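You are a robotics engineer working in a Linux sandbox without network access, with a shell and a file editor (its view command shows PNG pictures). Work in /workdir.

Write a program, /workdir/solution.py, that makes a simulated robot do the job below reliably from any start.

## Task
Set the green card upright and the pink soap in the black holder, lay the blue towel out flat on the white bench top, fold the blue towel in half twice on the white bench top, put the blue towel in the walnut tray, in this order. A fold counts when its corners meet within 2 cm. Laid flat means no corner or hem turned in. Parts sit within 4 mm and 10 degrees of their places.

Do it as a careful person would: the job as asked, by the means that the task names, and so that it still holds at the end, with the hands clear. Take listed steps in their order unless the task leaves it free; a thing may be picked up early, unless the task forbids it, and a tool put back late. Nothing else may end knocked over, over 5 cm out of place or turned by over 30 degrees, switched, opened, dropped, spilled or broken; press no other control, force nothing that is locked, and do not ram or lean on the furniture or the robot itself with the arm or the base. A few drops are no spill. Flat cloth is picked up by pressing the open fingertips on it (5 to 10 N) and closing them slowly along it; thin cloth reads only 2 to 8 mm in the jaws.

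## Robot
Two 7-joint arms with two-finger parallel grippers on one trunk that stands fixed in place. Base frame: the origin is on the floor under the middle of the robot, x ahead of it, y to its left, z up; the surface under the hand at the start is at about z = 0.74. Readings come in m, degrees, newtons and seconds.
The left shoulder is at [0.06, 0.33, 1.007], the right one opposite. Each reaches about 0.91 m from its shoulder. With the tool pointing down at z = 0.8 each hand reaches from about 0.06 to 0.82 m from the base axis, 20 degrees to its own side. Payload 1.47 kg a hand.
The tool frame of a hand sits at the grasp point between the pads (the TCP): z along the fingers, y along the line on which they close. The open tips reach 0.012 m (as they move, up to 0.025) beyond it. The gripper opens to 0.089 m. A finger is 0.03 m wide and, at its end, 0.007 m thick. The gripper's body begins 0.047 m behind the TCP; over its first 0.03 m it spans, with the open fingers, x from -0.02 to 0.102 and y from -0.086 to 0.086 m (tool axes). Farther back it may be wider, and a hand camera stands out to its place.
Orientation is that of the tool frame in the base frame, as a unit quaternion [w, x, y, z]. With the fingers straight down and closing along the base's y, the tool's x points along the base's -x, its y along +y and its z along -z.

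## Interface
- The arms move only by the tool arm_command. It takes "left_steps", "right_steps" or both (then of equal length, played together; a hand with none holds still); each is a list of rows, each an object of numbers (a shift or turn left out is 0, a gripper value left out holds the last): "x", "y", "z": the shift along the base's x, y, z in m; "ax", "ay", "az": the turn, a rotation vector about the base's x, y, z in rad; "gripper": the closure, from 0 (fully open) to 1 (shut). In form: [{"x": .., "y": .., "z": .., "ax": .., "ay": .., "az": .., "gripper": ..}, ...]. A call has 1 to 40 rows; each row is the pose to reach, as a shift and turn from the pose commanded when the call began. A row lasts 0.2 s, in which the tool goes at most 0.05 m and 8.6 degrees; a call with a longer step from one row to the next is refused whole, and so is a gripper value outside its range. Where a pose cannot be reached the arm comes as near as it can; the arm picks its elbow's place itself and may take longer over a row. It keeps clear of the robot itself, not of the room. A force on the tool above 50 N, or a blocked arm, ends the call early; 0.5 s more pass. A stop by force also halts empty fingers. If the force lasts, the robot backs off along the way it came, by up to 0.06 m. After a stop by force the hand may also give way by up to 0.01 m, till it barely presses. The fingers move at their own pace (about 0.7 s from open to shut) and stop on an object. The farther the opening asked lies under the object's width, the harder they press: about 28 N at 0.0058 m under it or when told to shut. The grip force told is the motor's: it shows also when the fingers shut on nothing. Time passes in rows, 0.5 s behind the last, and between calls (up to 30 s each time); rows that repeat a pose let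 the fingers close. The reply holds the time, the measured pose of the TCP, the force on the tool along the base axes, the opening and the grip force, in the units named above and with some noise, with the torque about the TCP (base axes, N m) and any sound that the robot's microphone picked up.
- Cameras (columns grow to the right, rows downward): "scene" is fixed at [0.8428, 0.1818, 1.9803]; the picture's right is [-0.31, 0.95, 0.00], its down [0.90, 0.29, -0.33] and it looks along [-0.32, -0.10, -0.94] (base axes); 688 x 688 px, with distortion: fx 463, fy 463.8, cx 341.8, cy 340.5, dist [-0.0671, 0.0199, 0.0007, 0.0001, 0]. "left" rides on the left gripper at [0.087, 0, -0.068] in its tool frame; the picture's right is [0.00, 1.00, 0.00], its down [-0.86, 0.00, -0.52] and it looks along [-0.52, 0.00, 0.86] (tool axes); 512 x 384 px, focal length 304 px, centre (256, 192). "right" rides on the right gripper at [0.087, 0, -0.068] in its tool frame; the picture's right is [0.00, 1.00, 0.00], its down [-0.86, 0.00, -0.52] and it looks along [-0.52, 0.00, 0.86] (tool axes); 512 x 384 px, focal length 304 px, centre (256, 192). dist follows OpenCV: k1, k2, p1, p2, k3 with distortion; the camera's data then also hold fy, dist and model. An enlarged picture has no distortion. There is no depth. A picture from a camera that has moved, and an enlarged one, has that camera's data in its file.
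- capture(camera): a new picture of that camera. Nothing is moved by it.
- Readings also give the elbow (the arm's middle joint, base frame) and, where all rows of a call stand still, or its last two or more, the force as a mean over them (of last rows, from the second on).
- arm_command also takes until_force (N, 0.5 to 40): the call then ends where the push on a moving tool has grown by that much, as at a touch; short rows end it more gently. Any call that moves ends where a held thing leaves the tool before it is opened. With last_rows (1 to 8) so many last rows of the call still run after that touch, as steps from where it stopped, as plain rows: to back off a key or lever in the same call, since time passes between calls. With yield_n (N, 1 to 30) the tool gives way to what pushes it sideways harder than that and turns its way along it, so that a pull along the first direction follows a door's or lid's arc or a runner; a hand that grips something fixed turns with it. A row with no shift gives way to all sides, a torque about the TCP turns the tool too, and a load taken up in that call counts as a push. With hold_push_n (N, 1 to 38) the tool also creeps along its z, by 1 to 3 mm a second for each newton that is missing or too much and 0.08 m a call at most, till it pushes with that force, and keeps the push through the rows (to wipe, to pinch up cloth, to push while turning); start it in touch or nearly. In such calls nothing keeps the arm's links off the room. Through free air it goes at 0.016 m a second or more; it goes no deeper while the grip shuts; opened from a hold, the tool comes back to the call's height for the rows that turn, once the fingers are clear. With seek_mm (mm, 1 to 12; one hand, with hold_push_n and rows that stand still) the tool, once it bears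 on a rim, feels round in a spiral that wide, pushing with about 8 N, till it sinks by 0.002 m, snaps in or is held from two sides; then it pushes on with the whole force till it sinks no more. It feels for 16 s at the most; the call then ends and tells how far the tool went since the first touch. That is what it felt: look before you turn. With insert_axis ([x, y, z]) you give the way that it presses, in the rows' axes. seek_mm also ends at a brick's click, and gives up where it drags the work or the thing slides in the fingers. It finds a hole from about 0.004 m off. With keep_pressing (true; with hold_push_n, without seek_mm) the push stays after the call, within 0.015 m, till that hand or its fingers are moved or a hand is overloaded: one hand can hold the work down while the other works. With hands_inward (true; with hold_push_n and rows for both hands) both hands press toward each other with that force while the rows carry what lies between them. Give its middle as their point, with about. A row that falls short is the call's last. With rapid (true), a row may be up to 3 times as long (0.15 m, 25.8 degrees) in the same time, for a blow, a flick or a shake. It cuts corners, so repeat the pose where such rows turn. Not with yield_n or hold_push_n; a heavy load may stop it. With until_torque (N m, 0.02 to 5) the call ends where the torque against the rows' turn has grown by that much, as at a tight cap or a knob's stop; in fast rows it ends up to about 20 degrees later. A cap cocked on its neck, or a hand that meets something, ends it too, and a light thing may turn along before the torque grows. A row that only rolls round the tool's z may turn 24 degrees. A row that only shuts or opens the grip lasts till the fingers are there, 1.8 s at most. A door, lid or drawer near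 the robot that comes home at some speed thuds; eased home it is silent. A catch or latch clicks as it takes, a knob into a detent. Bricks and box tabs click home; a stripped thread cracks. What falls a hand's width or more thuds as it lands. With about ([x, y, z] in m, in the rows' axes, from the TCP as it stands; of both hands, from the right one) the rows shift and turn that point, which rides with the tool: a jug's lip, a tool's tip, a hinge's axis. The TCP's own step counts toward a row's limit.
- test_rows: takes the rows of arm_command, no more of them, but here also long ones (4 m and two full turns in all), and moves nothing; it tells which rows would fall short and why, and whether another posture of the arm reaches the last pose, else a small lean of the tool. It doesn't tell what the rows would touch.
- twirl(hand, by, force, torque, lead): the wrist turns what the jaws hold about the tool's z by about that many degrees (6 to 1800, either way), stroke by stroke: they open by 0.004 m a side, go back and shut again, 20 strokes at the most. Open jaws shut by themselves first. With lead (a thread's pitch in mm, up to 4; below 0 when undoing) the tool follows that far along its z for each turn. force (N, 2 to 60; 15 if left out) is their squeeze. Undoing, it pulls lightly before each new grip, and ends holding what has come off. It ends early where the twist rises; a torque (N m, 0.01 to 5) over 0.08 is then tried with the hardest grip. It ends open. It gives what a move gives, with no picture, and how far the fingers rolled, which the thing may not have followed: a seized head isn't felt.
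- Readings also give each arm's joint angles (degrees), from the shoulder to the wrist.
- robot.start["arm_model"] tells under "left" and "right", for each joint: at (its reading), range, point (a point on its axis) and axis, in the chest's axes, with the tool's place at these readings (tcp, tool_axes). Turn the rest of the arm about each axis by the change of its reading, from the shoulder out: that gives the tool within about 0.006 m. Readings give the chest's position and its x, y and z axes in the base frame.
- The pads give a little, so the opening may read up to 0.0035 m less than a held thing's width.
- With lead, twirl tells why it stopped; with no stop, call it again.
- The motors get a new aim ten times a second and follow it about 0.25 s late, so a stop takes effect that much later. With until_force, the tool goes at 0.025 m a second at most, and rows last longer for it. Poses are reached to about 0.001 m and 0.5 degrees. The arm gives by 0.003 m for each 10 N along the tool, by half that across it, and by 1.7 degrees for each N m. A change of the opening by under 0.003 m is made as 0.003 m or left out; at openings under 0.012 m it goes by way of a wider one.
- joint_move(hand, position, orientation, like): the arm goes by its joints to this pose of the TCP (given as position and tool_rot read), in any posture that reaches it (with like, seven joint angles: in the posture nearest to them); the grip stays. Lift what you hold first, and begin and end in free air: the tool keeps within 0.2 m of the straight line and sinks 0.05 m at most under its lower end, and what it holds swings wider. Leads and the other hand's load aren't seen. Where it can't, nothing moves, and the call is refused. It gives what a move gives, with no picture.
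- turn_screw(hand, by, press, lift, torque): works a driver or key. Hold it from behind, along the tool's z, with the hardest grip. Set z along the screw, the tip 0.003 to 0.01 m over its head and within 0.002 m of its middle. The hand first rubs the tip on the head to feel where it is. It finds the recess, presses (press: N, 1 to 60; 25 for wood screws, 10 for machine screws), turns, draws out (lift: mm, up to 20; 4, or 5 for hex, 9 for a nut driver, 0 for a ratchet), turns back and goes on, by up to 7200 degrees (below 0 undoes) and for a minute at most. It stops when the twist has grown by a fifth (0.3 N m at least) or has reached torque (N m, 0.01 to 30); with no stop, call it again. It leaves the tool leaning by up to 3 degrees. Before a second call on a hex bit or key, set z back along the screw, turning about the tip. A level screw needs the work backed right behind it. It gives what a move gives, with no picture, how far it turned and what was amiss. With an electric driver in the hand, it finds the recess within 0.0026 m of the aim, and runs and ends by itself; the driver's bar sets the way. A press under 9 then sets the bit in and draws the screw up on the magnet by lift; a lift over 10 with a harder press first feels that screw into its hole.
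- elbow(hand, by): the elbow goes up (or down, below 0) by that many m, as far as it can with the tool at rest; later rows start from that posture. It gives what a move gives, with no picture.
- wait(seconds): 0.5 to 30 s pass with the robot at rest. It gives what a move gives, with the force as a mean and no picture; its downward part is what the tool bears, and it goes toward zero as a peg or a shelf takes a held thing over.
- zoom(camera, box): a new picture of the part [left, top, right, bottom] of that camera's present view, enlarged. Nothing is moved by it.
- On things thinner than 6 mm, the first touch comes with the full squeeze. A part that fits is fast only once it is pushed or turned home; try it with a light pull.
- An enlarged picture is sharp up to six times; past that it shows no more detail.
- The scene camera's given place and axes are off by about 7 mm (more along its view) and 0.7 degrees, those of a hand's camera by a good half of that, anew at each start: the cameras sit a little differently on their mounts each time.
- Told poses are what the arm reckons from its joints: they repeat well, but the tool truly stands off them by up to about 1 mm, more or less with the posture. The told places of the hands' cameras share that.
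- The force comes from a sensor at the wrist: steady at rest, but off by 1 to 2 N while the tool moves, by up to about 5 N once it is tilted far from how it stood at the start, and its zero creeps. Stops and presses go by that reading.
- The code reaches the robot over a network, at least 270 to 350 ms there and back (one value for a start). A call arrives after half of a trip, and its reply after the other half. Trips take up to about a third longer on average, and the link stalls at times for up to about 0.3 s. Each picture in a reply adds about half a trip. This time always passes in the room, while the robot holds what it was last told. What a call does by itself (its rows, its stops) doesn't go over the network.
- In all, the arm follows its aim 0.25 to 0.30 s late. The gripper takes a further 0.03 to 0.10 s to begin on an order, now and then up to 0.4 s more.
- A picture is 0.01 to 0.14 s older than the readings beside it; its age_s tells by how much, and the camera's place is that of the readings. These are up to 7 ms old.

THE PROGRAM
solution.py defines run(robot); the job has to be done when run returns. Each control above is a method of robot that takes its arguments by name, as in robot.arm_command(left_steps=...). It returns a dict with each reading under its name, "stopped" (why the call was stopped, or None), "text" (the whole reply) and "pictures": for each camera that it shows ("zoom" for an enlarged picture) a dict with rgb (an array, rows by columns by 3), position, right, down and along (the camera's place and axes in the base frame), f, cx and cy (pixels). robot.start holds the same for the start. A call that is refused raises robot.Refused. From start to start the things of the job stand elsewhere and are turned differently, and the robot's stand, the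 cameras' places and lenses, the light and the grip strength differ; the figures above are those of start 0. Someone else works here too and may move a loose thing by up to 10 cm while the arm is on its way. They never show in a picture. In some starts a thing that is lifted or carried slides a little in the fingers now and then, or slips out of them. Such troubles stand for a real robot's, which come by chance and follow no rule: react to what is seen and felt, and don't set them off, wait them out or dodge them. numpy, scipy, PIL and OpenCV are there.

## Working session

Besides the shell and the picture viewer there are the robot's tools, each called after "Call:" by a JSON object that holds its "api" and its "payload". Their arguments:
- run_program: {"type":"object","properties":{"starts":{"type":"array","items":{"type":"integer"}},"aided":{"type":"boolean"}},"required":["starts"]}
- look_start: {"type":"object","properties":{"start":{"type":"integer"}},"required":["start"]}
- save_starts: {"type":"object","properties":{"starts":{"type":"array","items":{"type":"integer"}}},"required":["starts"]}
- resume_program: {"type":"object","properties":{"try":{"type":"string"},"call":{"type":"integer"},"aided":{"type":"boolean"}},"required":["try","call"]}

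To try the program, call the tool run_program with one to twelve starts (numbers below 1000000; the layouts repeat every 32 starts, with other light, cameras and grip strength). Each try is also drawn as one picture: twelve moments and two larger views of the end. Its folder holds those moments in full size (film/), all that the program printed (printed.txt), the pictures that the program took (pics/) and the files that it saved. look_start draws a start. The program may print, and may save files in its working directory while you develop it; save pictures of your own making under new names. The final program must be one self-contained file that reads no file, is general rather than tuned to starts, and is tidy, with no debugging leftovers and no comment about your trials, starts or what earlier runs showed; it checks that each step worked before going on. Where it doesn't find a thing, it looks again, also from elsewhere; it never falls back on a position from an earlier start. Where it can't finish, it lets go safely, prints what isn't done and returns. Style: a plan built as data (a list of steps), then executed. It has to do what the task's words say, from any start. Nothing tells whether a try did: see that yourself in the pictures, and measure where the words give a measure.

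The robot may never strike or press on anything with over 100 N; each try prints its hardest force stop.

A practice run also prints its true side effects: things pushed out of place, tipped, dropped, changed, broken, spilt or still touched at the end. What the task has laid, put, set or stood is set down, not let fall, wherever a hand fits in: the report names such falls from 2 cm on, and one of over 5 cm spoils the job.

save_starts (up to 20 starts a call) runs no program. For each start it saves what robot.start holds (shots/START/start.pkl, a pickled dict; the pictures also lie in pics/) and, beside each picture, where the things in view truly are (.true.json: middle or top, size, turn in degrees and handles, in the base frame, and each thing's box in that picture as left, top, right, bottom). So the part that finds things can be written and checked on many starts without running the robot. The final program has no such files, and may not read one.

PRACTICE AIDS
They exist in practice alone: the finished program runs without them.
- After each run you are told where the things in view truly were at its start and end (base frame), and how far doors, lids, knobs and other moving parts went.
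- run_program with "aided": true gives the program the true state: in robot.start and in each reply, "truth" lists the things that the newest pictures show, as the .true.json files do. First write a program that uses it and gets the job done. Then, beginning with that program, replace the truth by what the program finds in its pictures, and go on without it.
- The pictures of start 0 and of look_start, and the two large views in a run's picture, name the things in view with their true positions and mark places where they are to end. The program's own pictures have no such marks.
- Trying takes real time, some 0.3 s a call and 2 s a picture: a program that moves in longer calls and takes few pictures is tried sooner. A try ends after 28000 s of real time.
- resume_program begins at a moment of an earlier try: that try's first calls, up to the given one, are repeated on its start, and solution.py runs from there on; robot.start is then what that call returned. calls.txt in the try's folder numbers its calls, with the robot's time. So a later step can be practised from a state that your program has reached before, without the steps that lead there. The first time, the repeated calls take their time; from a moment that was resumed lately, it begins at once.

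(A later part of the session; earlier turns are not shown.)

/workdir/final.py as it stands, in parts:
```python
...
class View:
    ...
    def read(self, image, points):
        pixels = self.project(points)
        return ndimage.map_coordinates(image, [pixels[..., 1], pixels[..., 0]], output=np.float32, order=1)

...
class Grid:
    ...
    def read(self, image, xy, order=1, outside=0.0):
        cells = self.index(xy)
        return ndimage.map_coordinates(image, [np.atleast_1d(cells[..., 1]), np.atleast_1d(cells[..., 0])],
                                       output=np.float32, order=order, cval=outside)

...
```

```bash
cd /workdir && cat src/g_parts.py; for s in 9 14 24; do echo == $s; sed -E 's/F=\[[^]]*\] //g; s/ +/ /g' runs/132_start$s/log.txt | cut -c1-210 | head -42; done
```

```text
# ---------------------------------------------------------------- the card and the soap

class Part:
    """A thing that goes into the holder, and how it is handled."""

    def __init__(self, shape, seat, sink, leeway, grasp_height, turns, spare, feel):
        self.shape, self.seat, self.sink, self.leeway = shape, seat, sink, leeway
        self.grasp_height, self.turns, self.spare, self.feel = grasp_height, turns, spare, feel

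    def width(self, turn_by):
        return self.shape.size[0 if turn_by % 180 else 1]


CARD_PART = Part(CARD, Holder.SLOT, sink=0.014, leeway=(0.0025, 0.004, 0.004), grasp_height=0.048, turns=(0, 180),
                 spare=0.02, feel=[(0, 0), (0, 0.8), (0, -0.8), (0, 1.8), (0, -1.8)])
SOAP_PART = Part(SOAP, Holder.RECESS, sink=0.0055, leeway=(0.004, 0.007, 0.004), grasp_height=0.0035,
                 turns=(90, 270, 0, 180), spare=0.013, feel=[(0, 0), (0, 0), (0, 1.5), (0, -1.5), (1.5, 0), (-1.5, 0)])


class Fitter:
    """Sets parts into the holder."""

    def __init__(self, station):
        self.station, self.rig, self.eyes = station, station.rig, station.eyes
        self.trued, self.depth_error = set(), 0.0
        self.taken_from, self.off_middle = None, 0.0

    def choose_hand(self, part):
        if self.station.held:
            return next(iter(self.station.held))
        places = np.array([self.station.where(shape).origin[:2] for shape in (part.shape, HOLDER)])
        reaches = {h: np.linalg.norm(places - self.rig.chain[h].shoulder[:2], axis=1) for h in HANDS}
        return min(HANDS, key=lambda h: np.abs(reaches[h] - np.clip(reaches[h], 0.28, 0.69)).max())

    def awkwardness(self, hand, pose, opening, obstacles):
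        roll = abs(self.rig.roll(hand, pose))
        return roll / 180 + 5 * (roll > 170) + 1000 * max(0.0, 0.006 - pose.clearance(obstacles, opening))

    def grasp(self, hand, part, frame):
        """The best pose in which to take a part, and by how much it is turned against the part."""
        obstacles = self.station.obstacles([part.shape]) if part.shape is SOAP else []
        options = []
        for turn_by in part.turns:
            opening = part.width(turn_by) + part.spare
            pose = Pose(frame.outward(UP * part.grasp_height), frame.yaw + turn_by, opening=opening)
            pose = self.rig.leaning(hand, pose)
            uneven = opening * abs(pose.axes[2, 1])
            cost = self.awkwardness(hand, pose, opening, obstacles) + 2 * (turn_by not in part.turns[:2]) + 500 * uneven
            options.append((cost, turn_by, pose.but(UP * max(0.0, uneven / 2 - 0.003), opening=opening)))
        return min(options, key=lambda option: option[:2])[1:]

    def take(self, hand, part, lift=0.03):
        """Grips and lifts a part. Returns whether this grasp will do for setting it in."""
        def hover(frame):
            height = max(frame.origin[2] + part.shape.size[2] + 0.03, TOP + 0.09)
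            return self.grasp(hand, part, frame)[1].but(z=height, opening=0.075)

        frame = self.station.home_in(hand, part.shape, hover)
        turn_by, pose = self.grasp(hand, part, frame)
        above = pose.but(z=frame.origin[2] + part.shape.size[2] + 0.008, opening=pose.opening)
        self.rig.go({hand: self.rig.route(hand, above.but(z=self.rig.position(hand)[2], opening=pose.opening), 0) + [above]}, 0.12)
        if self.rig.move({hand: [pose]}, 0.025, until_force=6):
            raise Trouble(f"the fingers met something beside the {part.shape.name}")
        self.rig.play({hand: [pose.but(opening=part.width(turn_by) + gap) for gap in (0.009, 0.005)]
                       + [pose.but(opening=max(0.0, part.width(turn_by) - 0.008))] * 3})
        upright = Pose(UP * (pose.position[2] - frame.origin[2]), turn_by,
                       (pose.lean @ direction(pose.heading)) * direction(turn_by))
        self.station.held[hand], self.depth_error = (part.shape, upright.tool.inverse()), 0.0
        self.taken_from = part, frame
        self.measure_grip(hand, part)
        if part.shape is SOAP:
            self.depth_error = self.station.held[hand][1].origin[2] - upright.tool.inverse().origin[2]
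            self.station.held[hand] = part.shape, upright.tool.inverse()
        self.rig.go({hand: [self.rig.leaning(hand, pose.but(UP * lift))]}, 0.06)
        del self.station.things[part.shape]
        return turn_by in part.turns[:2]

    def lose(self, hand, part):
        """Opens the empty fingers and takes them up."""
        del self.station.held[hand]
        self.station.things.pop(part.shape, None)
        self.rig.grip({hand: part.width(0) + part.spare})
        self.rig.rise([hand], TOP + 0.11)
        raise Trouble(f"the {part.shape.name} is not in the hand")

    def measure_grip(self, hand, part):
        """Sees anew how a part sits between the fingers."""
        if self.rig.opening(hand) < min(part.shape.size[:2]) - 0.005:
            self.lose(hand, part)
        tool = self.rig.tool(hand)
        expected = tool @ self.station.held[hand][1]
        view = self.eyes.look(hand, part.shape.corners(expected, 0.012))
        if part.shape is SOAP:
            view.clear[:] = 1
        frame, share = part.shape.fit(view, expected, part.shape.colour(view), (0.004, 0.004, 0.002, 0.02, 0.02, 0.005))
        log('in hand', share, (tool.inverse() @ frame).origin * 1000, np.degrees(turn_vector(expected.axes.T @ frame.axes)))  # DEV
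        if not np.any(part.shape.colour(view) > 0.5):
            self.lose(hand, part)
        if share < 0.3:
            raise Trouble(f"the {part.shape.name} does not sit well in the hand")
        self.station.held[hand] = part.shape, Frame(-UP * self.depth_error, np.eye(3)) @ tool.inverse() @ frame

    def seating(self, hand, part, holder):
        """The pose of the hand that puts the held part in its seat."""
        def cost(pose):
            if part.shape is CARD:
                return self.awkwardness(hand, pose, 0.0, [])
            return self.awkwardness(hand, pose, 0.0, []) + 2 * (direction(pose.heading) @ holder.axes[:2, 1] > 0)

        grip = self.station.held[hand][1]
        return min((Pose.of(holder @ Frame.level(part.seat, yaw) @ grip.inverse()) for yaw in (0, 180)), key=cost)

    def lower(self, hand, pose, height):
        """Lowers a held part, gently from that height above a pose on. Returns how far above the pose it ends."""
        start = pose.but(UP * height)
        self.rig.go({hand: [pose.but(z=self.rig.position(hand)[2]), start, start]}, 0.08)
        self.rig.go({hand: [start]})
        for force in (3.5, 9.0):
            self.rig.move({hand: [pose.but(UP * -0.002)]}, 0.008, until_force=force)
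            log('lowered', (self.rig.position(hand) - pose.position) * 1000, self.rig.force(hand), str(self.rig.state['stopped'])[:20])  # DEV
            left = self.rig.position(hand)[2] - pose.position[2]
            if not 0.006 < left < height - 0.0045:
                break
        return left

    def release(self, hand, part, frame):
        pose, width = self.rig.pose(hand), self.rig.opening(hand)
        self.rig.play({hand: [pose.but(opening=width + share * part.spare) for share in (0.3, 0.6, 1.0, 1.0)]})
        del self.station.held[hand]
        self.station.things[part.shape] = frame
        self.rig.go({hand: [self.rig.leaning(hand, pose.but(z=TOP + 0.11))]}, 0.12)

    def set_down(self, hand, part, frame):
        pose = Pose.of(frame @ self.station.held[hand][1].inverse())
        self.rig.travel({hand: pose.but(UP * 0.03)}, TOP + 0.13)
        self.lower(hand, pose, part.sink + 0.001)
        self.release(hand, part, frame)

    def set_aside(self, hand, part):
        """Puts a held part down where the hand can take it from any side."""
        yaw = (self.rig.tool(hand) @ self.station.held[hand][1]).yaw
        self.set_down(hand, part, Frame.level(at_height(self.station.free_spots(hand, 0.1)[0], TOP), yaw))

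    def put_back(self):
        """Returns a part that is still in a hand to where it was taken."""
        for hand in list(self.station.held):
            self.set_down(hand, *self.taken_from)

    def true_up(self, hand):
        """Corrects the hand camera's distance from the fingertips by what two opposite views of the holder disagree in."""
        line = unit(Eyes.FINGERTIPS.mean(0) - self.eyes.mount[hand].origin)
        for _ in range(3):
            places, drifts = [], []
            for roll in (-80, 80) if self.rig.roll(hand, self.rig.pose(hand)) < 0 else (80, -80):
                def hover(at):
                    heading = self.rig.chain[hand].azimuth(at.origin) + roll
                    return self.rig.leaning(hand, Pose(at_height(at.origin, TOP + 0.11), heading, opening=MAX_OPENING))

                places.append(self.station.home_in(hand, HOLDER, hover).outward(Holder.RECESS))
                ray, shift = places[-1] - self.station.last_view.position, self.rig.tool(hand).axes @ line
                drifts.append(shift - ray * shift[2] / ray[2])
            gap, drift = places[1] - places[0], drifts[0] - drifts[1]
            distance = gap @ drift / (drift @ drift)
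            log('true up', distance * 1000, (distance * drift - gap) * 1000)  # DEV
            if abs(distance) < 0.012 and np.linalg.norm(distance * drift - gap) < 0.004:
                self.eyes.offset[hand] = self.eyes.offset[hand] + distance * line
                self.trued.add(hand)
                return

    def slide_card(self, hand):
        """Shifts the card along the slot by as much as it was seen to be off."""
        seat = self.station.things[HOLDER] @ Frame.level(Holder.SLOT, 0)
        error, self.off_middle = self.off_middle * seat.axes[:, 0], 0.0
        self.take(hand, CARD_PART, lift=0.004)
        self.lower(hand, self.rig.pose(hand).but(-error - UP * 0.004), 0.004)
        self.release(hand, CARD_PART, seat)

    def place(self, part):
        if any(load is not part.shape for load, _ in self.station.held.values()):
            self.put_back()
        hand = self.choose_hand(part)
        if hand not in self.station.held:
            if hand not in self.trued:
                self.true_up(hand)
            if part.shape is CARD and self.in_holder(part):
                return self.slide_card(hand)
            if not self.take(hand, part):
                self.set_aside(hand, part)
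                self.take(hand, part)
        for offset in part.feel:
            holder = self.station.home_in(hand, HOLDER, lambda at: self.seating(hand, part, at).but(z=TOP + 0.1))
            self.measure_grip(hand, part)
            dev_parts(self, hand, part, holder)  # DEV
            pose = self.seating(hand, part, holder).but(holder.axes[:, :2] @ offset / 1000)
            if self.lower(hand, pose, part.sink + 0.004) < 0.55 * part.sink:
                return self.release(hand, part, holder @ Frame.level(part.seat, 0))
            self.rig.go({hand: [pose.but(z=TOP + 0.1)]}, 0.08)
        raise Trouble(f"the {part.shape.name} does not go into the holder")

    def in_holder(self, part):
        return self.station.level(part.shape) == TOP + part.seat[2]

    def seated(self, part):
        """Whether a hand's camera shows the part in its seat."""
        station, hand = self.station, self.choose_hand(part)
        if not self.in_holder(part):
            return False

        def hover(holder):
            poses = [Pose(at_height(holder.outward(part.seat), TOP + 0.125), holder.yaw + turn_by, opening=MAX_OPENING)
                     for turn_by in (-90, -65, -115)]
            return self.rig.leaning(hand, next(p for p in poses if abs(self.rig.roll(hand, p)) < 168))

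        seat = station.home_in(hand, HOLDER, hover) @ Frame.level(part.seat, 0)
        view = self.eyes.look(hand, part.shape.corners(seat, 0.02))
        shape, play = (SLOTTED_CARD, 0.02) if part.shape is CARD else (SUNK_SOAP, 0.003)
        frame, share = shape.fit(view, seat, shape.colour(view), (0.01, 0.003, 0.002, play, 0.03, 0.1))
        middle = seat.inward(frame.outward(UP * shape.bounds[1, 2] / 2)) - UP * shape.bounds[1, 2] / 2
        log('seated', part.shape.name, share, middle * 1000, frame.tilt, wrap(frame.yaw - seat.yaw))  # DEV
        if share < 0.5:
            del station.things[part.shape]
            return False
        station.things[part.shape] = Frame.level(at_height(frame.origin, seat.origin[2]), frame.yaw)
        self.off_middle = middle[0]
        return np.all(np.abs(middle) < part.leeway) and frame.tilt < 7.5 and abs(wrap(frame.yaw - seat.yaw)) < 7
== 9
[0 rt0] CK 0 STEP 0 get ready
 survey {'lder': [441, 626], 'tray': [513, 2], 'card': [709, 658], 'soap': [468, 738]}
 survey {'lder': [441, 626], 'tray': [513, 2], 'card': [709, 658], 'soap': [468, 738]}
[21 rt24] CK 13 STEP 1 set the green card upright in the 
true up -1.5438150650676485 [-0.7005 -0.5184 -0.0007]
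in hand 0.9846153846153847 [-5.6895 1.7387 72.5536] [-1.2223 0.276 0.1449]
in hand 1.0 [-5.7276 0.3813 72.6171] [ 0.8514 -0.1349 -0.0892]
 err(tool axes) held [ 0.4351 0.6826 -0.1005] holder [-1.1296 -0.3143 -0.135 ]
lowered [ 0.2819 -0.0162 0.1294] [0.2 0.1 0. ] stopped in row 13 (l
 survey {'card': [487, 616], 'lder': [455, 616], 'tray': [526, -8], 'soap': [481, 729]}
seated green card 1.0 [ 0.8961 -0.6246 1.3874] 0.9228091178269151 -0.30029147022568736
[71 rt73] CK 40 STEP 2 set the pink soap in the black hol
in hand 0.8281399066631611 [ 0.4104 -0.2138 27.6166] [-0.7756 0.0028 -0.0058]
in hand 0.8692307692307693 [ 0.7751 -0.2286 27.7171] [-0.8807 -0.0743 -0.0035]
 err(tool axes) held [ 0.0186 -0.168 -0.4984] holder [-0.0925 -0.4126 -0.0003]
lowered [ 0.0645 -0.3338 0.815 ] [-0.4 0.3 0.4] stopped in row 8 (le
 survey {'card': [487, 616], 'soap': [436, 615], 'tray': [526, -8], 'lder': [452, 616]}
seated pink soap 1.0 [-0.0169 -0.6762 4.1437] 0.013227140177012998 -0.15242712433587258
FAILED set the pink soap in the black holder
[110 rt117] CK 61 STEP 2 set the pink soap in the black hol
in hand 0.2694725330059345 [-1.159 -0.0003 28.1778] [ 0.0009 0.2686 -0.0142]
TROUBLE the pink soap does not sit well in the hand
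 survey {'card': [490, 617], 'lder': [457, 616], 'tray': [529, -8]}
seated pink soap 0.0 [ 0.0175 -3.7723 -0.7932] 0.012777533145638717 0.19944631173899552
FAILED set the pink soap in the black holder
[135 rt149] CK 74 STEP 2 set the pink soap in the black hol
in hand 0.0 [ 0. 0. 28.5] [0. 0. 0.]
TROUBLE the pink soap is not in the hand
 survey {'card': [490, 617], 'lder': [457, 616], 'tray': [529, -8]}
TROUBLE the pink soap is not to be seen
FAILED set the pink soap in the black holder
[181 rt207] CK 105 STEP 2 set the pink soap in the black hol
TROUBLE the pink soap is not to be seen
 survey {'card': [487, 617], 'lder': [455, 617], 'tray': [527, -7]}
TROUBLE the pink soap is not to be seen
FAILED set the pink soap in the black holder
[260 rt303] CK 156 STEP 2 set the pink soap in the black hol
TROUBLE the pink soap is not to be seen
 survey {'card': [487, 617], 'lder': [455, 617], 'tray': [527, -7]}
TROUBLE the pink soap is not to be seen
FAILED set the pink soap in the black holder
[338 rt402] CK 207 STEP 2 set the pink soap in the black hol
== 14
[0 rt0] CK 0 STEP 0 get ready
 survey {'lder': [561, 200], 'tray': [697, -337], 'card': [767, 289], 'soap': [606, 379]}
 survey {'lder': [561, 200], 'tray': [697, -337], 'card': [768, 290], 'soap': [606, 379]}
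[24 rt31] CK 13 STEP 1 set the green card upright in the 
true up -2.9776423043959435 [ 0.0652 -0.0206 -0.0002]
in hand 1.0 [-1.6931 -0.0445 72.8546] [ 0.5975 0.1447 -0.1205]
in hand 1.0 [ 0.5275 -0.9309 72.9008] [-0.14 -0.0733 0.0201]
 err(tool axes) held [ 2.7681 -0.1787 -0.8888] holder [0.223 1.077 0.0108]
lowered [ 0.6536 0.1997 14.1953] [-0.3 -0.1 0.2] stopped in row 5 (le
in hand 0.9552238805970149 [ 0.4433 -0.2932 72.8157] [-0.2405 -0.1218 0.1017]
 err(tool axes) held [ 1.6239 -0.1864 -0.4826] holder [0.4468 1.0789 0.0115]
lowered [ 0.349 0.0482 12.8836] [-0.2 0. 0.3] stopped in row 6 (le
lowered [ 0.1206 0.1627 12.9831] [ 0.3 -0.3 0. ] stopped in row 5 (le
in hand 1.0 [ 0.4295 -0.9483 72.6879] [ 0.1724 -0.1218 -0.0498]
 err(tool axes) held [ 2.1044 -0.6796 -0.0112] holder [ 0.2471 0.7655 -0.0002]
lowered [ 0.6673 -0.7724 14.7064] [-0.2 -0.4 0.4] stopped in row 4 (le
in hand 0.9848484848484849 [ 0.169 -0.4177 72.6067] [-0.0447 -0.0197 0.1042]
 err(tool axes) held [ 1.7868 0.3672 -0.6971] holder [0.3478 0.9448 0.0032]
lowered [-0.0265 0.5135 14.7917] [-0.1 -0.2 0.1] stopped in row 4 (le
in hand 1.0 [ 2.7019 -0.619 72.7184] [ 0.1201 0.0899 -0.0915]
 err(tool axes) held [ 4.1718 -0.1428 -5.8863] holder [0.539 1.0479 0.003 ]
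lowered [ 0.4393 0.319 20.3745] [-0.1 -0.1 0.9] stopped in row 3 (le
TROUBLE the green card does not go into the holder
 survey {'tray': [679, -333], 'lder': [542, 204], 'soap': [587, 384]}
FAILED set the green card upright in the black holder
[104 rt135] CK 65 STEP 1 set the green card upright in the 
in hand 1.0 [ 5.4509 -1.8977 72.9096] [ 0.004 0.1773 -0.0306]
 err(tool axes) held [ 7.0559 -0.8935 -15.189 ] holder [0.4472 0.8821 0.0025]
lowered [3.0526 1.3299 6.9875] [ 0. -0.2 0. ] stopped in row 13 (l
lowered [3.4932 1.3026 7.1871] [-0.1 -0.2 0.8] stopped in row 7 (le
 survey {'card': [494, 257], 'lder': [543, 202], 'tray': [680, -334], 'soap': [588, 382]}
FAILED set the green card upright in the black holder
[126 rt167] CK 77 STEP 1 set the green card upright in the 
TROUBLE the green card does not stay in view
 survey {'card': [494, 257], 'lder': [543, 203], 'tray': [680, -334], 'soap': [588, 382]}
FAILED set the green card upright in the black holder
[183 rt239] CK 113 STEP 1 set the green card upright in the 
TROUBLE the green card does not stay in view
 survey {'card': [494, 257], 'lder': [543, 203], 'tray': [680, -334], 'soap': [588, 382]}
FAILED set the green card upright in the black holder
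[238 rt314] CK 149 STEP 1 set the green card upright in the 
TROUBLE the green card does not stay in view
== 24
[0 rt0] CK 0 STEP 0 get ready
 survey {'card': [744, 238], 'lder': [523, 262], 'soap': [524, 398], 'tray': [621, -280]}
 survey {'card': [744, 238], 'lder': [523, 262], 'soap': [524, 398], 'tray': [621, -280]}
[23 rt25] CK 13 STEP 1 set the green card upright in the 
true up -1.58098492210974 [ 1.2294 -0.0702 0.0006]
in hand 0.9848484848484849 [ 0.2457 0.1341 73.0212] [ 0.5785 -0.044 -0.0268]
TROUBLE stopped in row 3 (left hand): the held thing left the tool; the commanded pose is now the measured one
 survey {'card': [727, 246], 'lder': [506, 270], 'soap': [506, 406], 'tray': [603, -272]}
FAILED set the green card upright in the black holder
[53 rt56] CK 29 STEP 1 set the green card upright in the 
in hand 0.9848484848484849 [-0.0459 0.1951 73.0846] [ 0.5689 0.0275 -0.0289]
in hand 1.0 [ 1.9519 0.7473 73.2073] [-0.662 0.3141 0.1077]
 err(tool axes) held [ 1.5848 0.9781 -3.8902] holder [-0.2605 -1.1633 -0.0091]
lowered [-0.3935 -0.1377 18.2041] [-0.4 -0.2 0.2] stopped in row 3 (le
in hand 0.9117647058823529 [ 2.4091 0.8149 73.2123] [0.0223 0.1504 0.0307]
 err(tool axes) held [ 1.9836 1.1246 -4.2976] holder [ 0.209 -1.0947 0.0069]
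lowered [ 0.1206 -0.4733 17.5099] [-0.6 -0.5 0.1] stopped in row 3 (le
in hand 0.9558823529411765 [ 2.3032 0.453 73.1827] [ 0.2585 0.0795 -0.0361]
 err(tool axes) held [ 2.3821 1.2443 -4.4207] holder [-0.1244 -1.3929 0.0024]
lowered [ 0.4637 0.1314 18.3464] [-0.3 0. -0.3] stopped in row 2 (le
in hand 0.9264705882352942 [ 1.8279 -0.1055 73.2125] [ 0.3849 0.057 -0.0785]
 err(tool axes) held [ 2.111 0.3661 -4.3893] holder [-0.0146 -1.305 -0.0044]
lowered [-0.3833 0.2057 18.1142] [-0.4 0. 1.1] stopped in row 3 (le
in hand 1.0 [ 2.7975 1.0522 73.208 ] [-0.574 0.1303 0.0634]
 err(tool axes) held [ 3.4243 1.5849 -4.2865] holder [ 0.204 -0.9973 -0.0074]
lowered [-0.197 0.114 18.2349] [-0.2 -0.1 0.9] stopped in row 3 (le
TROUBLE the green card does not go into the holder
 survey {'tray': [603, -272], 'lder': [506, 270], 'soap': [506, 406]}
FAILED set the green card upright in the black holder
[112 rt149] CK 74 STEP 1 set the green card upright in the 
in hand 1.0 [ 3.6138 0.7671 73.3334] [-0.0697 0.3927 0.0554]
 err(tool axes) held [ 3.8435 1.2045 -11.0699] holder [-0.322 -1.142 -0.0085]
lowered [ 1.9827 -0.7479 24.5577] [ 0. -0.1 1.1] stopped in row 3 (le
in hand 0.9565217391304348 [ 2.6183 1.131 73.333 ] [0.0098 0.3568 0.0269]
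 err(tool axes) held [ 4.4663 1.5512 -10.4465] holder [-0.0414 -1.0036 -0.0016]
lowered [ 0.4874 -0.0731 11.1658] [-0.3 -0.9 0.4] stopped in row 7 (le
lowered [ 0.4815 0.1342 11.2628] [-0.4 -1.3 0.6] stopped in row 5 (le
in hand 1.0 [ 2.0069 1.1407 73.3938] [-0.0885 0.446 0.0185]
 err(tool axes) held [ 3.5552 1.1938 -9.9992] holder [-0.5101 -0.7908 -0.0182]
lowered [ 2.6249 -0.9421 24.3266] [-1. 0.2 1.7] stopped in row 3 (le
in hand 0.8405797101449275 [ 0.7558 0.3804 73.4558] [ 0.699 0.2372 -0.126 ]
 err(tool axes) held [ 3.168 0.8796 -9.8089] holder [-0.7651 -0.661 -0.0244]
```

```bash
cd /workdir && sed -n 1,211p src/d_shape.py
```

```text
# ---------------------------------------------------------------- rigid things

def pinkness(view):
    hue = np.clip(np.minimum(view.red / 0.3, (view.blue + 0.07) / 0.12), 0.0, 1.0) * (view.red < 0.7)
    return hue * np.clip(view.shade / 0.45, 0.0, 1.0) ** 2


def greenness(view):
    return np.clip(np.minimum(0.05 - view.red, -view.blue) / 0.28, 0.0, 1.0)


def blueness(view):
    return np.clip(np.minimum((view.blue - view.red) / 0.66, view.blue / 0.25), 0.0, 1.0)


def darkness(view):
    return np.clip(1.3 * (1.0 - view.shade), 0.0, None)


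def brownness(view):
    return np.clip((view.red - view.blue) / 0.28, 0.0, 1.0)


def ray_hits(eye, points, box):
    spans = (box[:, None] - eye) / (points - eye + 1e-12)
    return spans.min(0).max(1) < spans.max(0).min(1)


class Shape:
    """A rigid thing as a set of boxes, with the colour that sets it off."""

    LEVEL = (0.05, 0.05, 1e-5, 1e-5, 1e-5, 1.0)
    REACHES = (0.016, 0.012, 0.008, 0.004, 0.003, 0.002, 0.002)

    def __init__(self, name, boxes, colour, rounding=0.0, period=180, enough=0.5):
        self.name, self.colour = name, colour
        self.rounding, self.period, self.enough = rounding, period, enough
        self.boxes = np.array(boxes, float)
        self.bounds = np.array([self.boxes[:, 0].min(0), self.boxes[:, 1].max(0)])
        self.size = self.bounds[1] - self.bounds[0]
        self.edges = [self.box_edges(box + [[rounding], [-rounding]]) for box in self.boxes]

    def corners(self, frame, margin=0.0):
        return frame.outward(box_corners(self.bounds + [[-margin, -margin, 0.0], [margin, margin, 0.0]]))

    def points(self, frame):
        return frame.outward(np.vstack([edges[0] for edges in self.edges]))

    def box_edges(self, box):
        """Points along a box's edges, each with the normals of the two faces that meet there."""
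        rows = []
        for axis, i, j in product(range(3), (0, 1), (0, 1)):
            first, second = (axis + 1) % 3, (axis + 2) % 3
            count = max(3, int(40 * (box[1, axis] - box[0, axis]) / self.size.max()))
            for along in np.linspace(box[0, axis], box[1, axis], count + 2)[1:-1]:
                row = np.zeros((3, 3))
                row[0, [axis, first, second]] = along, box[i, first], box[j, second]
                row[1, first], row[2, second] = 2 * i - 1, 2 * j - 1
                rows.append(row)
        return np.array(rows).transpose(1, 0, 2)

    def outline(self, view, frame):
        """Points of the outline as the camera sees it, and their outward normals, in the thing's own axes."""
        eye = frame.inward(view.position)
        found = []
        for index, (points, first, second) in enumerate(self.edges):
            a, b = np.sum((points - eye) * first, 1), np.sum((points - eye) * second, 1)
            normals = first * np.abs(b)[:, None] + second * np.abs(a)[:, None]
            normals /= np.linalg.norm(normals, axis=1, keepdims=True) + 1e-12
            points = points + self.rounding * normals
            keep = a * b < 0
            for other in np.delete(self.boxes, index, 0):
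                keep &= ~ray_hits(eye, points + 0.0005 * normals, other)
            found.append(np.hstack([points, normals])[keep])
        return np.hsplit(np.vstack(found), 2)

    def fit(self, view, frame, image, freedom=LEVEL):
        """Draws the outline onto the picture's edges. Returns the frame and the share of the outline that lies on them."""
        pixel = np.linalg.norm(frame.origin - view.position) / view.focal[0]
        moved, share = np.zeros(6), 0.0
        for reach in self.REACHES:
            points, normals = self.outline(view, frame)
            count = max(4, int(2 * reach / pixel))
            offsets = np.arange(-count - 2, count + 3) * pixel / 2
            lines = frame.outward(points[:, None] + offsets[:, None] * normals[:, None])
            profile, seen = view.read(image, lines), view.read(view.clear, lines) > 0.99
            fall = (profile[:, :-4] - profile[:, 4:]) * (seen[:, :-4] & seen[:, 4:])
            offsets, rows = offsets[2:-2], np.arange(len(points))
            best = offsets[np.argmax(fall * (1 - 0.4 * np.abs(offsets) / offsets[-1]), 1)]
            peak = np.maximum(fall, 0) ** 2 * (np.abs(offsets - best[:, None]) < 1.6 * pixel) + 1e-12
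            gaps = peak @ offsets / peak.sum(1)
            strength = np.clip((fall[rows, np.searchsorted(offsets, best)] - 0.06) / 0.12, 0.0, 1.0)
            if strength.sum() < 8:
                return frame, 0.0
            slopes = np.hstack([normals, np.cross(points, normals)])
            step, stiffness = np.zeros(6), (0.001 / np.array(freedom)) ** 2
            for scale in (reach, reach / 3, max(reach / 6, pixel)):
                weights = strength / (1 + ((gaps - slopes @ step) / scale) ** 2)
                step = np.linalg.solve(slopes.T * weights @ slopes + np.diag(stiffness),
                                       slopes.T @ (weights * gaps) - stiffness * moved)
            frame, moved = frame @ Frame(step[:3], turn(step[3:])), moved + step
            on_edge = strength * (np.abs(gaps - slopes @ step) < max(0.001, 1.2 * pixel))
            share = on_edge.sum() / max(seen[:, count + 2].sum(), 0.35 * len(points))
        return frame, share

    def likeness(self, view, frame, colour):
        """How well the picture's colours suit the thing in that place, up to 1."""
        points = frame.outward(np.random.default_rng(0).uniform(*self.bounds, (200, 3)))
        seen = view.read(view.clear, points) > 0.99
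        return min(1.0, view.read(colour, points)[seen].sum() / max(seen.sum(), 60) / 0.4)

    def guesses(self, view, colour, z, bench):
        """Frames on the picture's patches that have about this thing's colour and size."""
        labels = cv2.connectedComponents(cv2.dilate(((colour > 0.5) * view.clear).astype(np.uint8), None))[1]
        for label, part in enumerate(ndimage.find_objects(labels), 1):
            pixels = np.argwhere(labels[part] == label)[:, ::-1] + [part[1].start, part[0].start]
            if len(pixels) < 30:
                continue
            places = view.onto(pixels, z + self.bounds[:, 2].mean())[:, :2]
            places = places[(bench.margin(places) > 0.008) & (view.rays(pixels)[:, 2] < 0)]
            if len(places) < 30:
                continue
            middle, sides, angle = cv2.minAreaRect(places.astype(np.float32))
            if 0.5 < max(sides) / self.size.max() < 1.9:
                yield from (Frame.level(at_height(middle, z), angle + yaw) for yaw in (0, 90))

    def find(self, view, z, bench, last=None):
        """The thing's frame where it shows in the picture, standing on the level z, or None."""
        colour = self.colour(view)
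        guesses = [Frame.level(at_height(last.origin, z), last.yaw)] if last else []
        best, best_share = None, self.enough
        for guess in guesses + list(self.guesses(view, colour, z, bench)):
            frame, share = self.fit(view, guess, colour)
            share *= self.likeness(view, frame, colour)
            if share > best_share and bench.margin(frame.origin) > 0.02:
                best, best_share = frame, share
        return best


class Hollow(Shape):
    """The floor of a hollow, as far as its rim lets it show."""

    REACHES = (0.009, 0.006, 0.003, 0.002)

    def outline(self, view, frame):
        eye, found = frame.inward(view.position), []
        for axis, side in product((0, 1), (0, 1)):
            normal = (2 * side - 1) * np.eye(3)[axis]
            line = np.linspace(*self.bounds, 24)[3:-3]
            line[:, axis] = self.bounds[side, axis]
            line[:, 2] = self.bounds[int((eye - line[0]) @ normal > 0), 2]
            found += [np.r_[point, normal] for point in line]
        return np.hsplit(np.array(found), 2)


class Holder(Shape):
    """A dark plate with a slot between two bars, and a pale recess with a rim."""

    SLOT = np.array([0.0, 0.0322, 0.016])
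    RECESS = np.array([0.0, -0.018, 0.016])
    FLOOR = Hollow("recess", [RECESS + [(-0.0286, -0.0186, 0.0), (0.0286, 0.0186, 0.006)]], None)
    REACHES = (0.008, 0.006, 0.004, 0.003, 0.002, 0.002)

    def fit(self, view, frame, image, freedom=Shape.LEVEL):
        frame, share = super().fit(view, frame, image, freedom)
        if share < self.enough or view.read(pinkness(view), frame.outward([self.RECESS]))[0] > 0.3:
            return frame, share
        closer, sharp = self.FLOOR.fit(view, frame, view.shade, freedom[:5] + (0.01,))
        return closer if sharp > 0.7 else frame, share

    def in_recess(self, points):
        return np.all(np.abs(points[..., :2] - self.RECESS[:2]) < [0.028, 0.018], -1)

    def pattern(self, xy):
        """1 where the holder is dark from above, 0 in the recess and around it."""
        return (np.all(np.abs(xy) < self.size[:2] / 2, -1) & ~self.in_recess(xy)).astype(np.float32)

    def likeness(self, view, frame, colour):
        points = np.array(list(product(np.arange(-0.068, 0.07, 0.004), np.arange(-0.062, 0.064, 0.004), [self.RECESS[2]])))
        points, eye = points[view.read(view.clear, frame.outward(points)) > 0.99], frame.inward(view.position)
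        if len(points) < 330:
            return 0.0
        pale = self.in_recess(points) & self.in_recess(points + (eye - points) * 0.006 / (eye[2] - self.RECESS[2]))
        dark = np.any([ray_hits(eye, points, box) for box in self.boxes], 0) & ~pale
        return min(1.0, np.corrcoef(dark, view.read(colour, frame.outward(points)))[0, 1] / 0.78) ** 3

    def guesses(self, view, colour, z, bench):
        grid = Grid(bench.low - 0.05, bench.high + 0.05, 0.003)
        laid, seen = grid.from_above(view, z + 0.018, np.where(view.clear, colour, np.float32(0.5)))
        laid = np.where(seen & (bench.margin(grid.places(seen | True)) > 0).reshape(grid.shape), laid, 0.2)
        square = np.dstack(np.meshgrid(*[np.arange(-23, 24) * grid.cell] * 2))
        peaks = []
        for yaw in range(0, 360, 10):
            template = self.pattern(square @ turn(UP * math.radians(yaw))[:2, :2])
            match = cv2.matchTemplate(laid.astype(np.float32), template, cv2.TM_CCOEFF)
            match *= np.maximum(cv2.matchTemplate(laid.astype(np.float32), template, cv2.TM_CCOEFF_NORMED), 0)
            _, score, _, cell = cv2.minMaxLoc(match)
            peaks.append((score, yaw, cell))
        return [Frame.level(at_height(grid.place(np.add(cell, 23)), z), yaw) for _, yaw, cell in sorted(peaks)[-4:]]


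HOLDER = Holder("black holder", [[(-0.052, -0.046, 0.0), (0.052, 0.046, 0.016)],
                                 [(-0.052, 0.0184, 0.0), (0.052, 0.046, 0.03)],
                                 [(-0.033, -0.041, 0.016), (0.033, 0.005, 0.022)]], darkness, period=360, enough=0.3)
CARD = Shape("green card", [[(-0.045, -0.001, 0.0), (0.045, 0.001, 0.07)]], greenness)
SLOTTED_CARD = Shape("green card", [[(-0.045, -0.001, 0.014), (0.045, 0.001, 0.07)]], greenness)
SUNK_SOAP = Shape("pink soap", [[(-0.0275, -0.0175, 0.002), (0.0275, 0.0175, 0.019)]], pinkness, rounding=0.003)
SOAP = Shape("pink soap", [[(-0.0275, -0.0175, 0.0), (0.0275, 0.0175, 0.019)]], pinkness, rounding=0.003)
TRAY = Shape("walnut tray", [[(-0.155, -0.1125, 0.0), (0.155, 0.1125, 0.024)]], brownness, enough=0.3)
```

```bash
cd /workdir && cat > t30.py <<'EOF'
import glob,re,numpy as np
num=lambda s:[float(x) for x in re.findall(r'-?\d+\.?\d*(?:e-?\d+)?',s)]
for f in sorted(glob.glob('runs/*/log.txt')):
    L=open(f).read().split('\n'); n=int(f[5:8]); 
    if n<30: continue
    out=[]
    for i,l in enumerate(L):
        if 'err(tool axes)' in l and i+1<len(L) and L[i+1].startswith('lowered') and L[i-1].startswith('in hand'):
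            e=num(l.split('held')[1]); ih=num(L[i-1]); j=i+1
            while L[j+1].startswith('lowered'): j+=1
            lo=num(L[j].split(']')[0])
            kind='card' if ih[3]>50 else 'soap'
            out.append((kind,np.round(np.array(e[:3])-e[3:6],1).tolist(),round(lo[2],1)))
    if out: print(f[5:-8],*[f'{k[0]}{d}->{z}' for k,d,z in out][:9])
EOF
python3 t30.py | cut -c1-260
```

```text
045_start34 c[0.4, 0.1, 0.2]->0.7 s[-0.6, -0.2, -0.0]->0.8 s[4.6, -0.7, -0.9]->6.4 s[4.3, -0.2, 0.1]->7.0 s[3.7, -0.2, 0.1]->4.2 s[3.3, -0.0, 0.0]->5.0 s[3.1, -0.8, 0.7]->4.3
045_start37 c[2.4, 0.2, 0.1]->0.2 s[0.4, 1.2, -1.6]->1.8
045_start50 c[-1.5, -1.5, -0.7]->-0.1 s[0.1, -1.2, -2.5]->2.9
045_start61 c[4.6, 0.8, -0.5]->0.7 c[3.6, -0.1, 0.5]->-0.5 c[3.9, 0.4, -0.1]->0.7 s[0.3, -0.1, 0.7]->0.3
046_start34 c[1.3, 1.2, -0.6]->0.9 s[-0.4, -0.4, -1.9]->1.7
046_start41 c[0.8, 0.5, -0.2]->0.5 s[0.3, -0.6, -1.7]->5.4 s[0.9, -0.7, -3.0]->9.1 s[1.2, -0.7, -3.5]->3.4 s[0.9, -0.5, -3.0]->5.1 s[1.1, -1.0, -2.3]->3.4
046_start50 c[-0.1, -2.0, -0.0]->13.6 c[0.9, -1.7, 0.2]->-0.0 s[0.0, -0.7, -1.4]->2.3
046_start61 c[-0.2, -0.3, 0.4]->-0.1
047_start35 c[0.4, 0.7, -0.2]->0.7 s[-0.3, 1.4, -1.0]->4.1 s[-0.6, 0.3, -0.6]->1.6
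047_start47 c[2.2, 0.8, -0.8]->15.3 c[2.3, 0.8, -1.1]->14.7 c[2.9, 1.4, -1.5]->16.3 c[2.5, 0.9, -1.7]->15.6 c[3.2, 1.1, -2.0]->16.9 s[1.6, -0.7, 0.5]->-0.0
047_start52 c[0.6, 0.1, 0.5]->-0.0 s[1.1, 0.7, -1.8]->1.9
047_start57 c[0.6, 0.3, -0.4]->0.2 s[-0.7, 0.3, -0.1]->-0.3
048_start35 c[0.3, 0.4, -1.1]->1.1 s[-0.8, -0.1, -1.3]->1.3
048_start41 c[-0.2, -0.5, 0.7]->0.0 s[-0.3, -0.6, -0.7]->0.2
048_start52 c[0.5, -0.3, -0.6]->0.4 s[1.2, -0.2, -1.5]->2.6
048_start57 c[0.4, -0.1, -0.6]->1.0 s[-0.5, -0.1, -0.8]->1.1
112_start10 c[0.5, 0.7, 0.8]->-0.2 s[0.6, 1.5, -0.5]->0.4
112_start14 c[3.6, -1.4, -6.1]->5.9 s[-0.3, 0.0, -0.9]->3.6 s[1.1, -0.4, -1.7]->2.1
112_start21 c[1.9, 0.2, -0.8]->13.5 c[1.9, 0.6, -0.7]->0.9 s[0.5, -0.1, -0.8]->2.6
112_start3 c[1.1, 2.3, -0.5]->11.7 c[1.1, 0.9, -0.1]->0.1 s[-0.4, 0.8, -0.1]->0.5
113_start12 c[-0.1, -0.5, -0.6]->0.9 s[-3.9, -0.1, -0.5]->6.2 s[-3.7, -0.9, -0.7]->6.2 s[-2.0, 0.3, -0.2]->4.8 s[-1.8, -0.3, -0.4]->0.9
113_start6 c[1.0, -0.3, -1.6]->1.9 s[0.4, 0.6, -1.6]->1.0
113_start8 c[1.0, 0.4, -0.8]->1.3 s[0.9, -0.0, -1.7]->4.1
113_start9 c[1.5, 0.8, 1.1]->11.6 c[0.8, 0.9, 1.2]->12.0 c[0.6, 0.4, 1.7]->12.9 c[0.7, 0.5, 1.1]->12.9 c[0.9, 0.7, 1.9]->13.0 c[0.6, 0.4, 0.6]->11.8 c[1.0, 0.7, 1.1]->11.9 c[0.5, 0.8, 0.7]->13.2 c[0.5, 0.6, 0.7]->13.2
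114_start9 c[1.1, 0.7, 0.3]->0.1
132_start10 c[0.8, 0.6, 0.0]->1.0 s[-0.4, 1.4, -0.3]->4.0 s[-0.3, 1.3, -0.2]->4.3 s[4.8, 1.6, 0.0]->6.7 s[3.8, 1.0, 0.0]->4.1 s[3.6, 1.5, 0.9]->5.1 s[2.9, 1.8, 0.8]->3.9 s[3.8, 1.4, 1.0]->4.4 s[2.9, 1.2, 1.0]->4.1
132_start14 c[2.5, -1.3, -0.9]->14.2 c[1.2, -1.3, -0.5]->13.0 c[1.9, -1.4, -0.0]->14.7 c[1.4, -0.6, -0.7]->14.8 c[3.6, -1.2, -5.9]->20.4 c[6.6, -1.8, -15.2]->7.2
132_start19 c[0.1, 0.5, 0.3]->-0.1 s[-1.5, -0.2, -0.5]->0.2
132_start24 c[1.8, 2.1, -3.9]->18.2 c[1.8, 2.2, -4.3]->17.5 c[2.5, 2.6, -4.4]->18.3 c[2.1, 1.7, -4.4]->18.1 c[3.2, 2.6, -4.3]->18.2 c[4.2, 2.3, -11.1]->24.6 c[4.5, 2.6, -10.4]->11.3 c[4.1, 2.0, -10.0]->24.3 c[3.9, 1.5, -9.8]->10.9
132_start27 c[1.5, 0.0, -1.2]->13.9 c[1.2, 1.0, -1.3]->14.4 c[1.1, 0.7, -2.0]->2.0 s[-0.9, -0.6, -0.2]->0.8
132_start28 c[1.3, -0.0, -0.6]->-0.2 s[0.9, 0.4, -0.8]->1.1
132_start29 c[0.4, 1.1, -1.9]->1.6 s[-1.3, -0.8, -2.0]->2.4
132_start31 c[0.2, -0.6, -1.2]->14.2 c[0.1, -0.4, -1.5]->2.1 s[-2.0, -0.2, 0.5]->2.0
132_start6 c[0.8, 0.3, -0.4]->14.8 c[0.5, 0.5, -1.9]->15.3 c[1.4, 1.0, -1.8]->1.8 s[0.2, 1.1, -0.9]->0.0
132_start7 c[0.2, 0.1, 0.5]->-0.4 s[0.2, 0.8, -0.3]->1.3
132_start8 c[0.9, -0.8, -0.9]->15.0 c[1.2, -0.5, -1.4]->16.3 c[1.2, -0.0, -2.5]->2.9 s[-0.5, -0.5, -0.9]->1.0
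132_start9 c[1.6, 1.0, 0.0]->0.1 s[0.1, 0.2, -0.5]->0.8
```

```bash
cd /workdir && sed -E 's/F=\[[^]]*\] //g; s/ +/ /g' runs/132_start10/log.txt | sed -n '/STEP 2/,/STEP 3/p' | cut -c1-150; sed -E 's/F=\[[^]]*\] //g; s/ +/ /g' runs/132_start29/log.txt | sed -n '/STEP 2/,/STEP 3/p' | cut -c1-150; sed -n 40,75p runs/132_start10/calls.txt | cut -c1-110; ls runs/132_start10/pics | head -80 | tr '\n' ' '
```

```text
[72 rt82] CK 40 STEP 2 set the pink soap in the black hol
in hand 0.8099968543419471 [-1.016 -0.4892 27.7575] [-0.6261 0.4961 0.0314]
in hand 0.8076923076923077 [-0.3987 -0.1268 27.0004] [-0.7993 0.4416 0.028 ]
 err(tool axes) held [-0.4918 -0.3338 -0.2548] holder [-0.1335 -1.7394 0.002 ]
lowered [-0.0847 0.1127 3.9538] [-0.3 -0.4 -0.1] stopped in row 6 (le
in hand 0.8 [-0.6442 -0.0138 27.043 ] [-0.6254 0.2345 0.0124]
 err(tool axes) held [-0.4578 -0.4362 -0.2163] holder [-0.1317 -1.732 -0.0097]
lowered [ 0.3476 -0.0698 4.3091] [-0.5 -0.2 -0.1] stopped in row 6 (le
in hand 0.7846153846153846 [-0.1687 -0.0284 27.5298] [-0.579 0.1371 0.0068]
 err(tool axes) held [ 0.497 0.0328 -0.1202] holder [-4.3188 -1.5489 -0.125 ]
lowered [0.6602 0.0354 6.7404] [-0.1 0.4 0. ] stopped in row 4 (le
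in hand 0.8445355928861178 [-1.0269 0.1214 27.6422] [-0.5199 -0.0639 -0.0043]
 err(tool axes) held [-0.2104 -0.5631 -0.1181] holder [-4.0072 -1.6102 -0.1661]
lowered [0.2384 0.0045 4.1055] [-0.1 0.2 -0.1] stopped in row 5 (le
in hand 0.8923076923076924 [-1.3014 -0.1584 27.9506] [-0.4848 -0.1101 -0.0066]
 err(tool axes) held [-0.5231 -0.1777 0.6983] holder [-4.0935 -1.7001 -0.2041]
lowered [ 0.5575 -0.2771 5.0818] [-0.3 -0.2 0. ] stopped in row 5 (le
in hand 0.869040269118089 [-1.5175 -0.1881 28.0238] [-0.4654 0.0328 0.0074]
 err(tool axes) held [-1.0925 0.168 0.5557] holder [-3.987 -1.665 -0.2058]
lowered [ 0.7854 -0.37 3.8957] [ 0.7 0.1 -0.1] stopped in row 7 (le
TROUBLE the pink soap does not go into the holder
 survey {'card': [307, 489], 'lder': [338, 469], 'tray': [471, -135]}
FAILED set the pink soap in the black holder
[156 rt198] CK 92 STEP 2 set the pink soap in the black hol
in hand 0.8461538461538461 [-1.2725 -0.1535 28.1582] [-0.4262 0.1041 0.003 ]
 err(tool axes) held [-0.1519 -0.1678 0.7181] holder [-3.996 -1.5189 -0.2392]
lowered [ 0.7832 -0.6712 4.3747] [0.6 0.1 0.3] stopped in row 6 (le
in hand 0.8923076923076924 [-1.2402 -0.2109 28.2565] [-0.3743 0.0666 0.0043]
 err(tool axes) held [-0.8682 -0.5859 0.7442] holder [-3.7449 -1.8242 -0.2968]
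lowered [ 0.9934 -0.1178 4.0808] [-0.2 -0.2 0.1] stopped in row 6 (le
in hand 0.9076923076923077 [-1.4875 -0.3784 28.4268] [-0.3097 0.0441 0.0016]
 err(tool axes) held [-0.9531 0.2871 1.0424] holder [-3.9146 -1.9247 -0.3046]
lowered [1.2485 0.5631 5.1025] [ 1.7 -0.4 0.8] stopped in row 6 (le
in hand 0.9076923076923077 [-1.2507 -0.1047 28.4578] [-0.3688 -0.0425 -0.0072]
 err(tool axes) held [-0.9093 -0.2925 1.033 ] holder [-3.641 -1.7032 -0.3165]
lowered [-0.2531 -0.1128 3.5083] [0.1 0.2 0.1] stopped in row 6 (le
in hand 0.8615384615384616 [-1.54 -0.2535 28.272 ] [-0.3037 -0.0508 -0.0059]
 err(tool axes) held [-0.4124 -0.075 0.3091] holder [-3.8689 -1.7773 -0.3451]
lowered [ 0.0708 -0.3007 5.0666] [-0.4 -0.1 0.5] stopped in row 5 (le
in hand 0.8538461538461538 [-1.6939 -0.2179 28.3831] [-0.2255 -0.0232 -0.003 ]
 err(tool axes) held [-0.9152 -0.3212 0.6683] holder [-3.5956 -1.7158 -0.367 ]
lowered [ 1.1114 -0.3002 3.4435] [ 0.4 -0.1 -0.8] stopped in row 7 (le
TROUBLE the pink soap does not go into the holder
 survey {'card': [306, 491], 'lder': [337, 471], 'tray': [469, -132]}
FAILED set the pink soap in the black holder
[224 rt304] CK 137 STEP 2 set the pink soap in the black hol
in hand 0.820893801175631 [-1.5608 -0.0997 28.2749] [-0.2597 0.1652 0.0158]
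 err(tool axes) held [-0.3767 -0.2332 0.7931] holder [-3.6941 -1.6801 -0.3846]
lowered [ 0.6704 -0.9844 3.2805] [ 0.6 -0.2 -0.5] stopped in row 7 (le
in hand 0.8294515756460337 [-1.6929 0.169 28.5148] [-0.2069 -0.1466 -0.0108]
 err(tool axes) held [-0.5848 -0.249 0.9116] holder [-3.7419 -1.5742 -0.4106]
lowered [ 0.5914 -0.6949 3.9279] [ 0.6 -0.2 0.5] stopped in row 6 (le
in hand 0.8324098440317007 [-1.9177 -0.364 28.5561] [-0.1792 0.005 0.0017]
 err(tool axes) held [-0.9323 -0.65 1.4439] holder [-3.8663 -1.7673 -0.4277]
lowered [ 1.6348 -0.0799 4.2576] [ 0.7 -0.2 0.8] stopped in row 7 (le
in hand 0.8419896052433894 [-1.8396 -0.0689 28.293 ] [-0.186 -0.0749 -0.006 ]
 err(tool axes) held [-0.898 0.1015 1.1601] holder [-3.6995 -1.8582 -0.4591]
lowered [ 0.7336 -0.6039 4.1497] [-0.4 0.1 0. ] stopped in row 5 (le
in hand 0.8290223341721755 [-1.8061 -0.5177 28.5853] [-0.1588 0.0749 0.0072]
 err(tool axes) held [-1.1015 0.0844 1.1424] holder [-3.813 -1.9141 -0.4479]
lowered [-0.5917 -0.5765 4.6593] [ 0.1 0.1 -0.1] stopped in row 5 (le
in hand 0.8171075674203726 [-1.8057 -0.0815 28.8344] [-0.1076 -0.0061 -0.001 ]
 err(tool axes) held [-1.0842 -0.4294 0.7722] holder [-3.5867 -1.7231 -0.4261]
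lowered [ 0.774 -0.1551 0.802 ] [ 0.9 -0.2 -0.3] stopped in row 8 (le
 survey {'card': [305, 492], 'lder': [336, 472], 'soap': [350, 465], 'tray': [470, -132]}
seated pink soap 1.0 [-0.1296 -3.7319 2.532 ] 0.32627959209693147 -0.19876689654199708
[299 rt418] CK 186 STEP 3 lay the blue towel out flat
[73 rt82] CK 39 STEP 2 set the pink soap in the black hol
true up -0.8453350933913054 [ 0.6094 -0.4735 -0. ]
in hand 0.0 [-11.7109 -2.4158 24.4734] [ 0.0496 -0.0742 0.0011]
TROUBLE the pink soap is not in the hand
 survey {'tray': [560, -775], 'card': [431, -23], 'lder': [453, -1], 'soap': [779, 19]}
FAILED set the pink soap in the black holder
[107 rt115] CK 55 STEP 2 set the pink soap in the black hol
in hand 0.37434639563927286 [-1.6312 4.7872 39.7972] [-0.1675 -0.397 -0.5017]
in hand 0.0 [ 0.615 0. 36.9868] [0. 0. 0.]
TROUBLE the pink soap is not in the hand
 survey {'tray': [560, -775], 'card': [431, -23], 'lder': [453, -1], 'soap': [784, 17]}
FAILED set the pink soap in the black holder
[131 rt141] CK 70 STEP 2 set the pink soap in the black hol
TROUBLE the fingers met something beside the pink soap
 survey {'tray': [560, -776], 'card': [432, -25], 'lder': [454, -2], 'soap': [785, 16]}
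FAILED set the pink soap in the black holder
[146 rt160] CK 77 STEP 2 set the pink soap in the black hol
in hand 0.6573013305664063 [-1.5361 0.1627 28.4283] [-0.4515 0.0855 0.0427]
lowered [ 0.4122 -0.2968 3.1381] [ 0.4 -0.2 0.7] stopped in row 5 (le
in hand 0.8769230769230769 [-2.4167 0.3111 29.3757] [ 0.551 0.3331 -0.0188]
in hand 0.7923076923076923 [ 0.3328 0.5772 27.8464] [ 0.861 0.3489 -0.017 ]
 err(tool axes) held [-0.738 0.0505 -2.028 ] holder [0.5689 0.8711 0.0021]
lowered [ 0.3887 -0.3236 2.4335] [-0.1 -0.1 0.2] stopped in row 8 (le
 survey {'tray': [560, -776], 'card': [432, -25], 'lder': [454, -2], 'soap': [467, 12]}
seated pink soap 1.0 [-0.6773 -5.2755 2.2502] 0.10095079448172338 0.7673605058118085
[207 rt241] CK 112 STEP 3 lay the blue towel out flat
40 73.1 s zoom
41 78.9 s arm_command
42 79.2 s zoom
43 81.6 s arm_command
44 83.5 s arm_command
45 85.6 s arm_command
46 86.0 s zoom
47 87.8 s arm_command
48 93.5 s arm_command
49 93.9 s zoom
50 94.7 s zoom
51 97.2 s arm_command
52 98.2 s arm_command
53 100.3 s arm_command
54 102.2 s arm_command
55 103.7 s arm_command
56 104.0 s zoom
57 104.8 s zoom
58 107.3 s arm_command
59 108.4 s arm_command
60 110.4 s arm_command
61 112.3 s arm_command
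62 113.8 s arm_command
63 114.2 s zoom
64 115.0 s zoom
65 117.5 s arm_command
66 118.6 s arm_command
67 120.2 s arm_command
68 122.1 s arm_command
69 123.6 s arm_command
70 124.0 s zoom
71 124.8 s zoom
72 127.3 s arm_command
73 128.4 s arm_command
74 130.3 s arm_command
75 132.2 s arm_command
000_left.json 000_left.png 000_right.json 000_right.png 000_scene.json 000_scene.png 004_scene.json 004_scene.png 005_zoom.json 005_zoom.png 006_zoom.json 006_zoom.png 008_left.json 008_left.png 013_right.json 013_right.png 015_zoom.json 015_zoom.png 016_zoom.json 016_zoom.png 019_zoom.json 019_zoom.png 021_zoom.json 021_zoom.png 024_zoom.json 024_zoom.png 026_zoom.json 026_zoom.png 031_zoom.json 031_zoom.png 036_zoom.json 036_zoom.png 037_zoom.json 037_zoom.png 046_zoom.json 046_zoom.png 047_zoom.json 047_zoom.png 050_zoom.json 050_zoom.png 051_zoom.json 051_zoom.png 054_zoom.json 054_zoom.png 059_zoom.json 059_zoom.png 063_zoom.json 063_zoom.png 064_zoom.json 064_zoom.png 071_zoom.json 071_zoom.png 072_zoom.json 072_zoom.png 080_zoom.json 080_zoom.png 081_zoom.json 081_zoom.png 088_zoom.json 088_zoom.png 089_zoom.json 089_zoom.png 096_zoom.json 096_zoom.png 098_zoom.json 098_zoom.png 105_zoom.json 105_zoom.png 106_zoom.json 106_zoom.png 113_zoom.json 113_zoom.png 114_zoom.json 114_zoom.png 117_zoom.json 117_zoom.png 118_zoom.json 118_zoom.png 125_zoom.json 125_zoom.png 
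```

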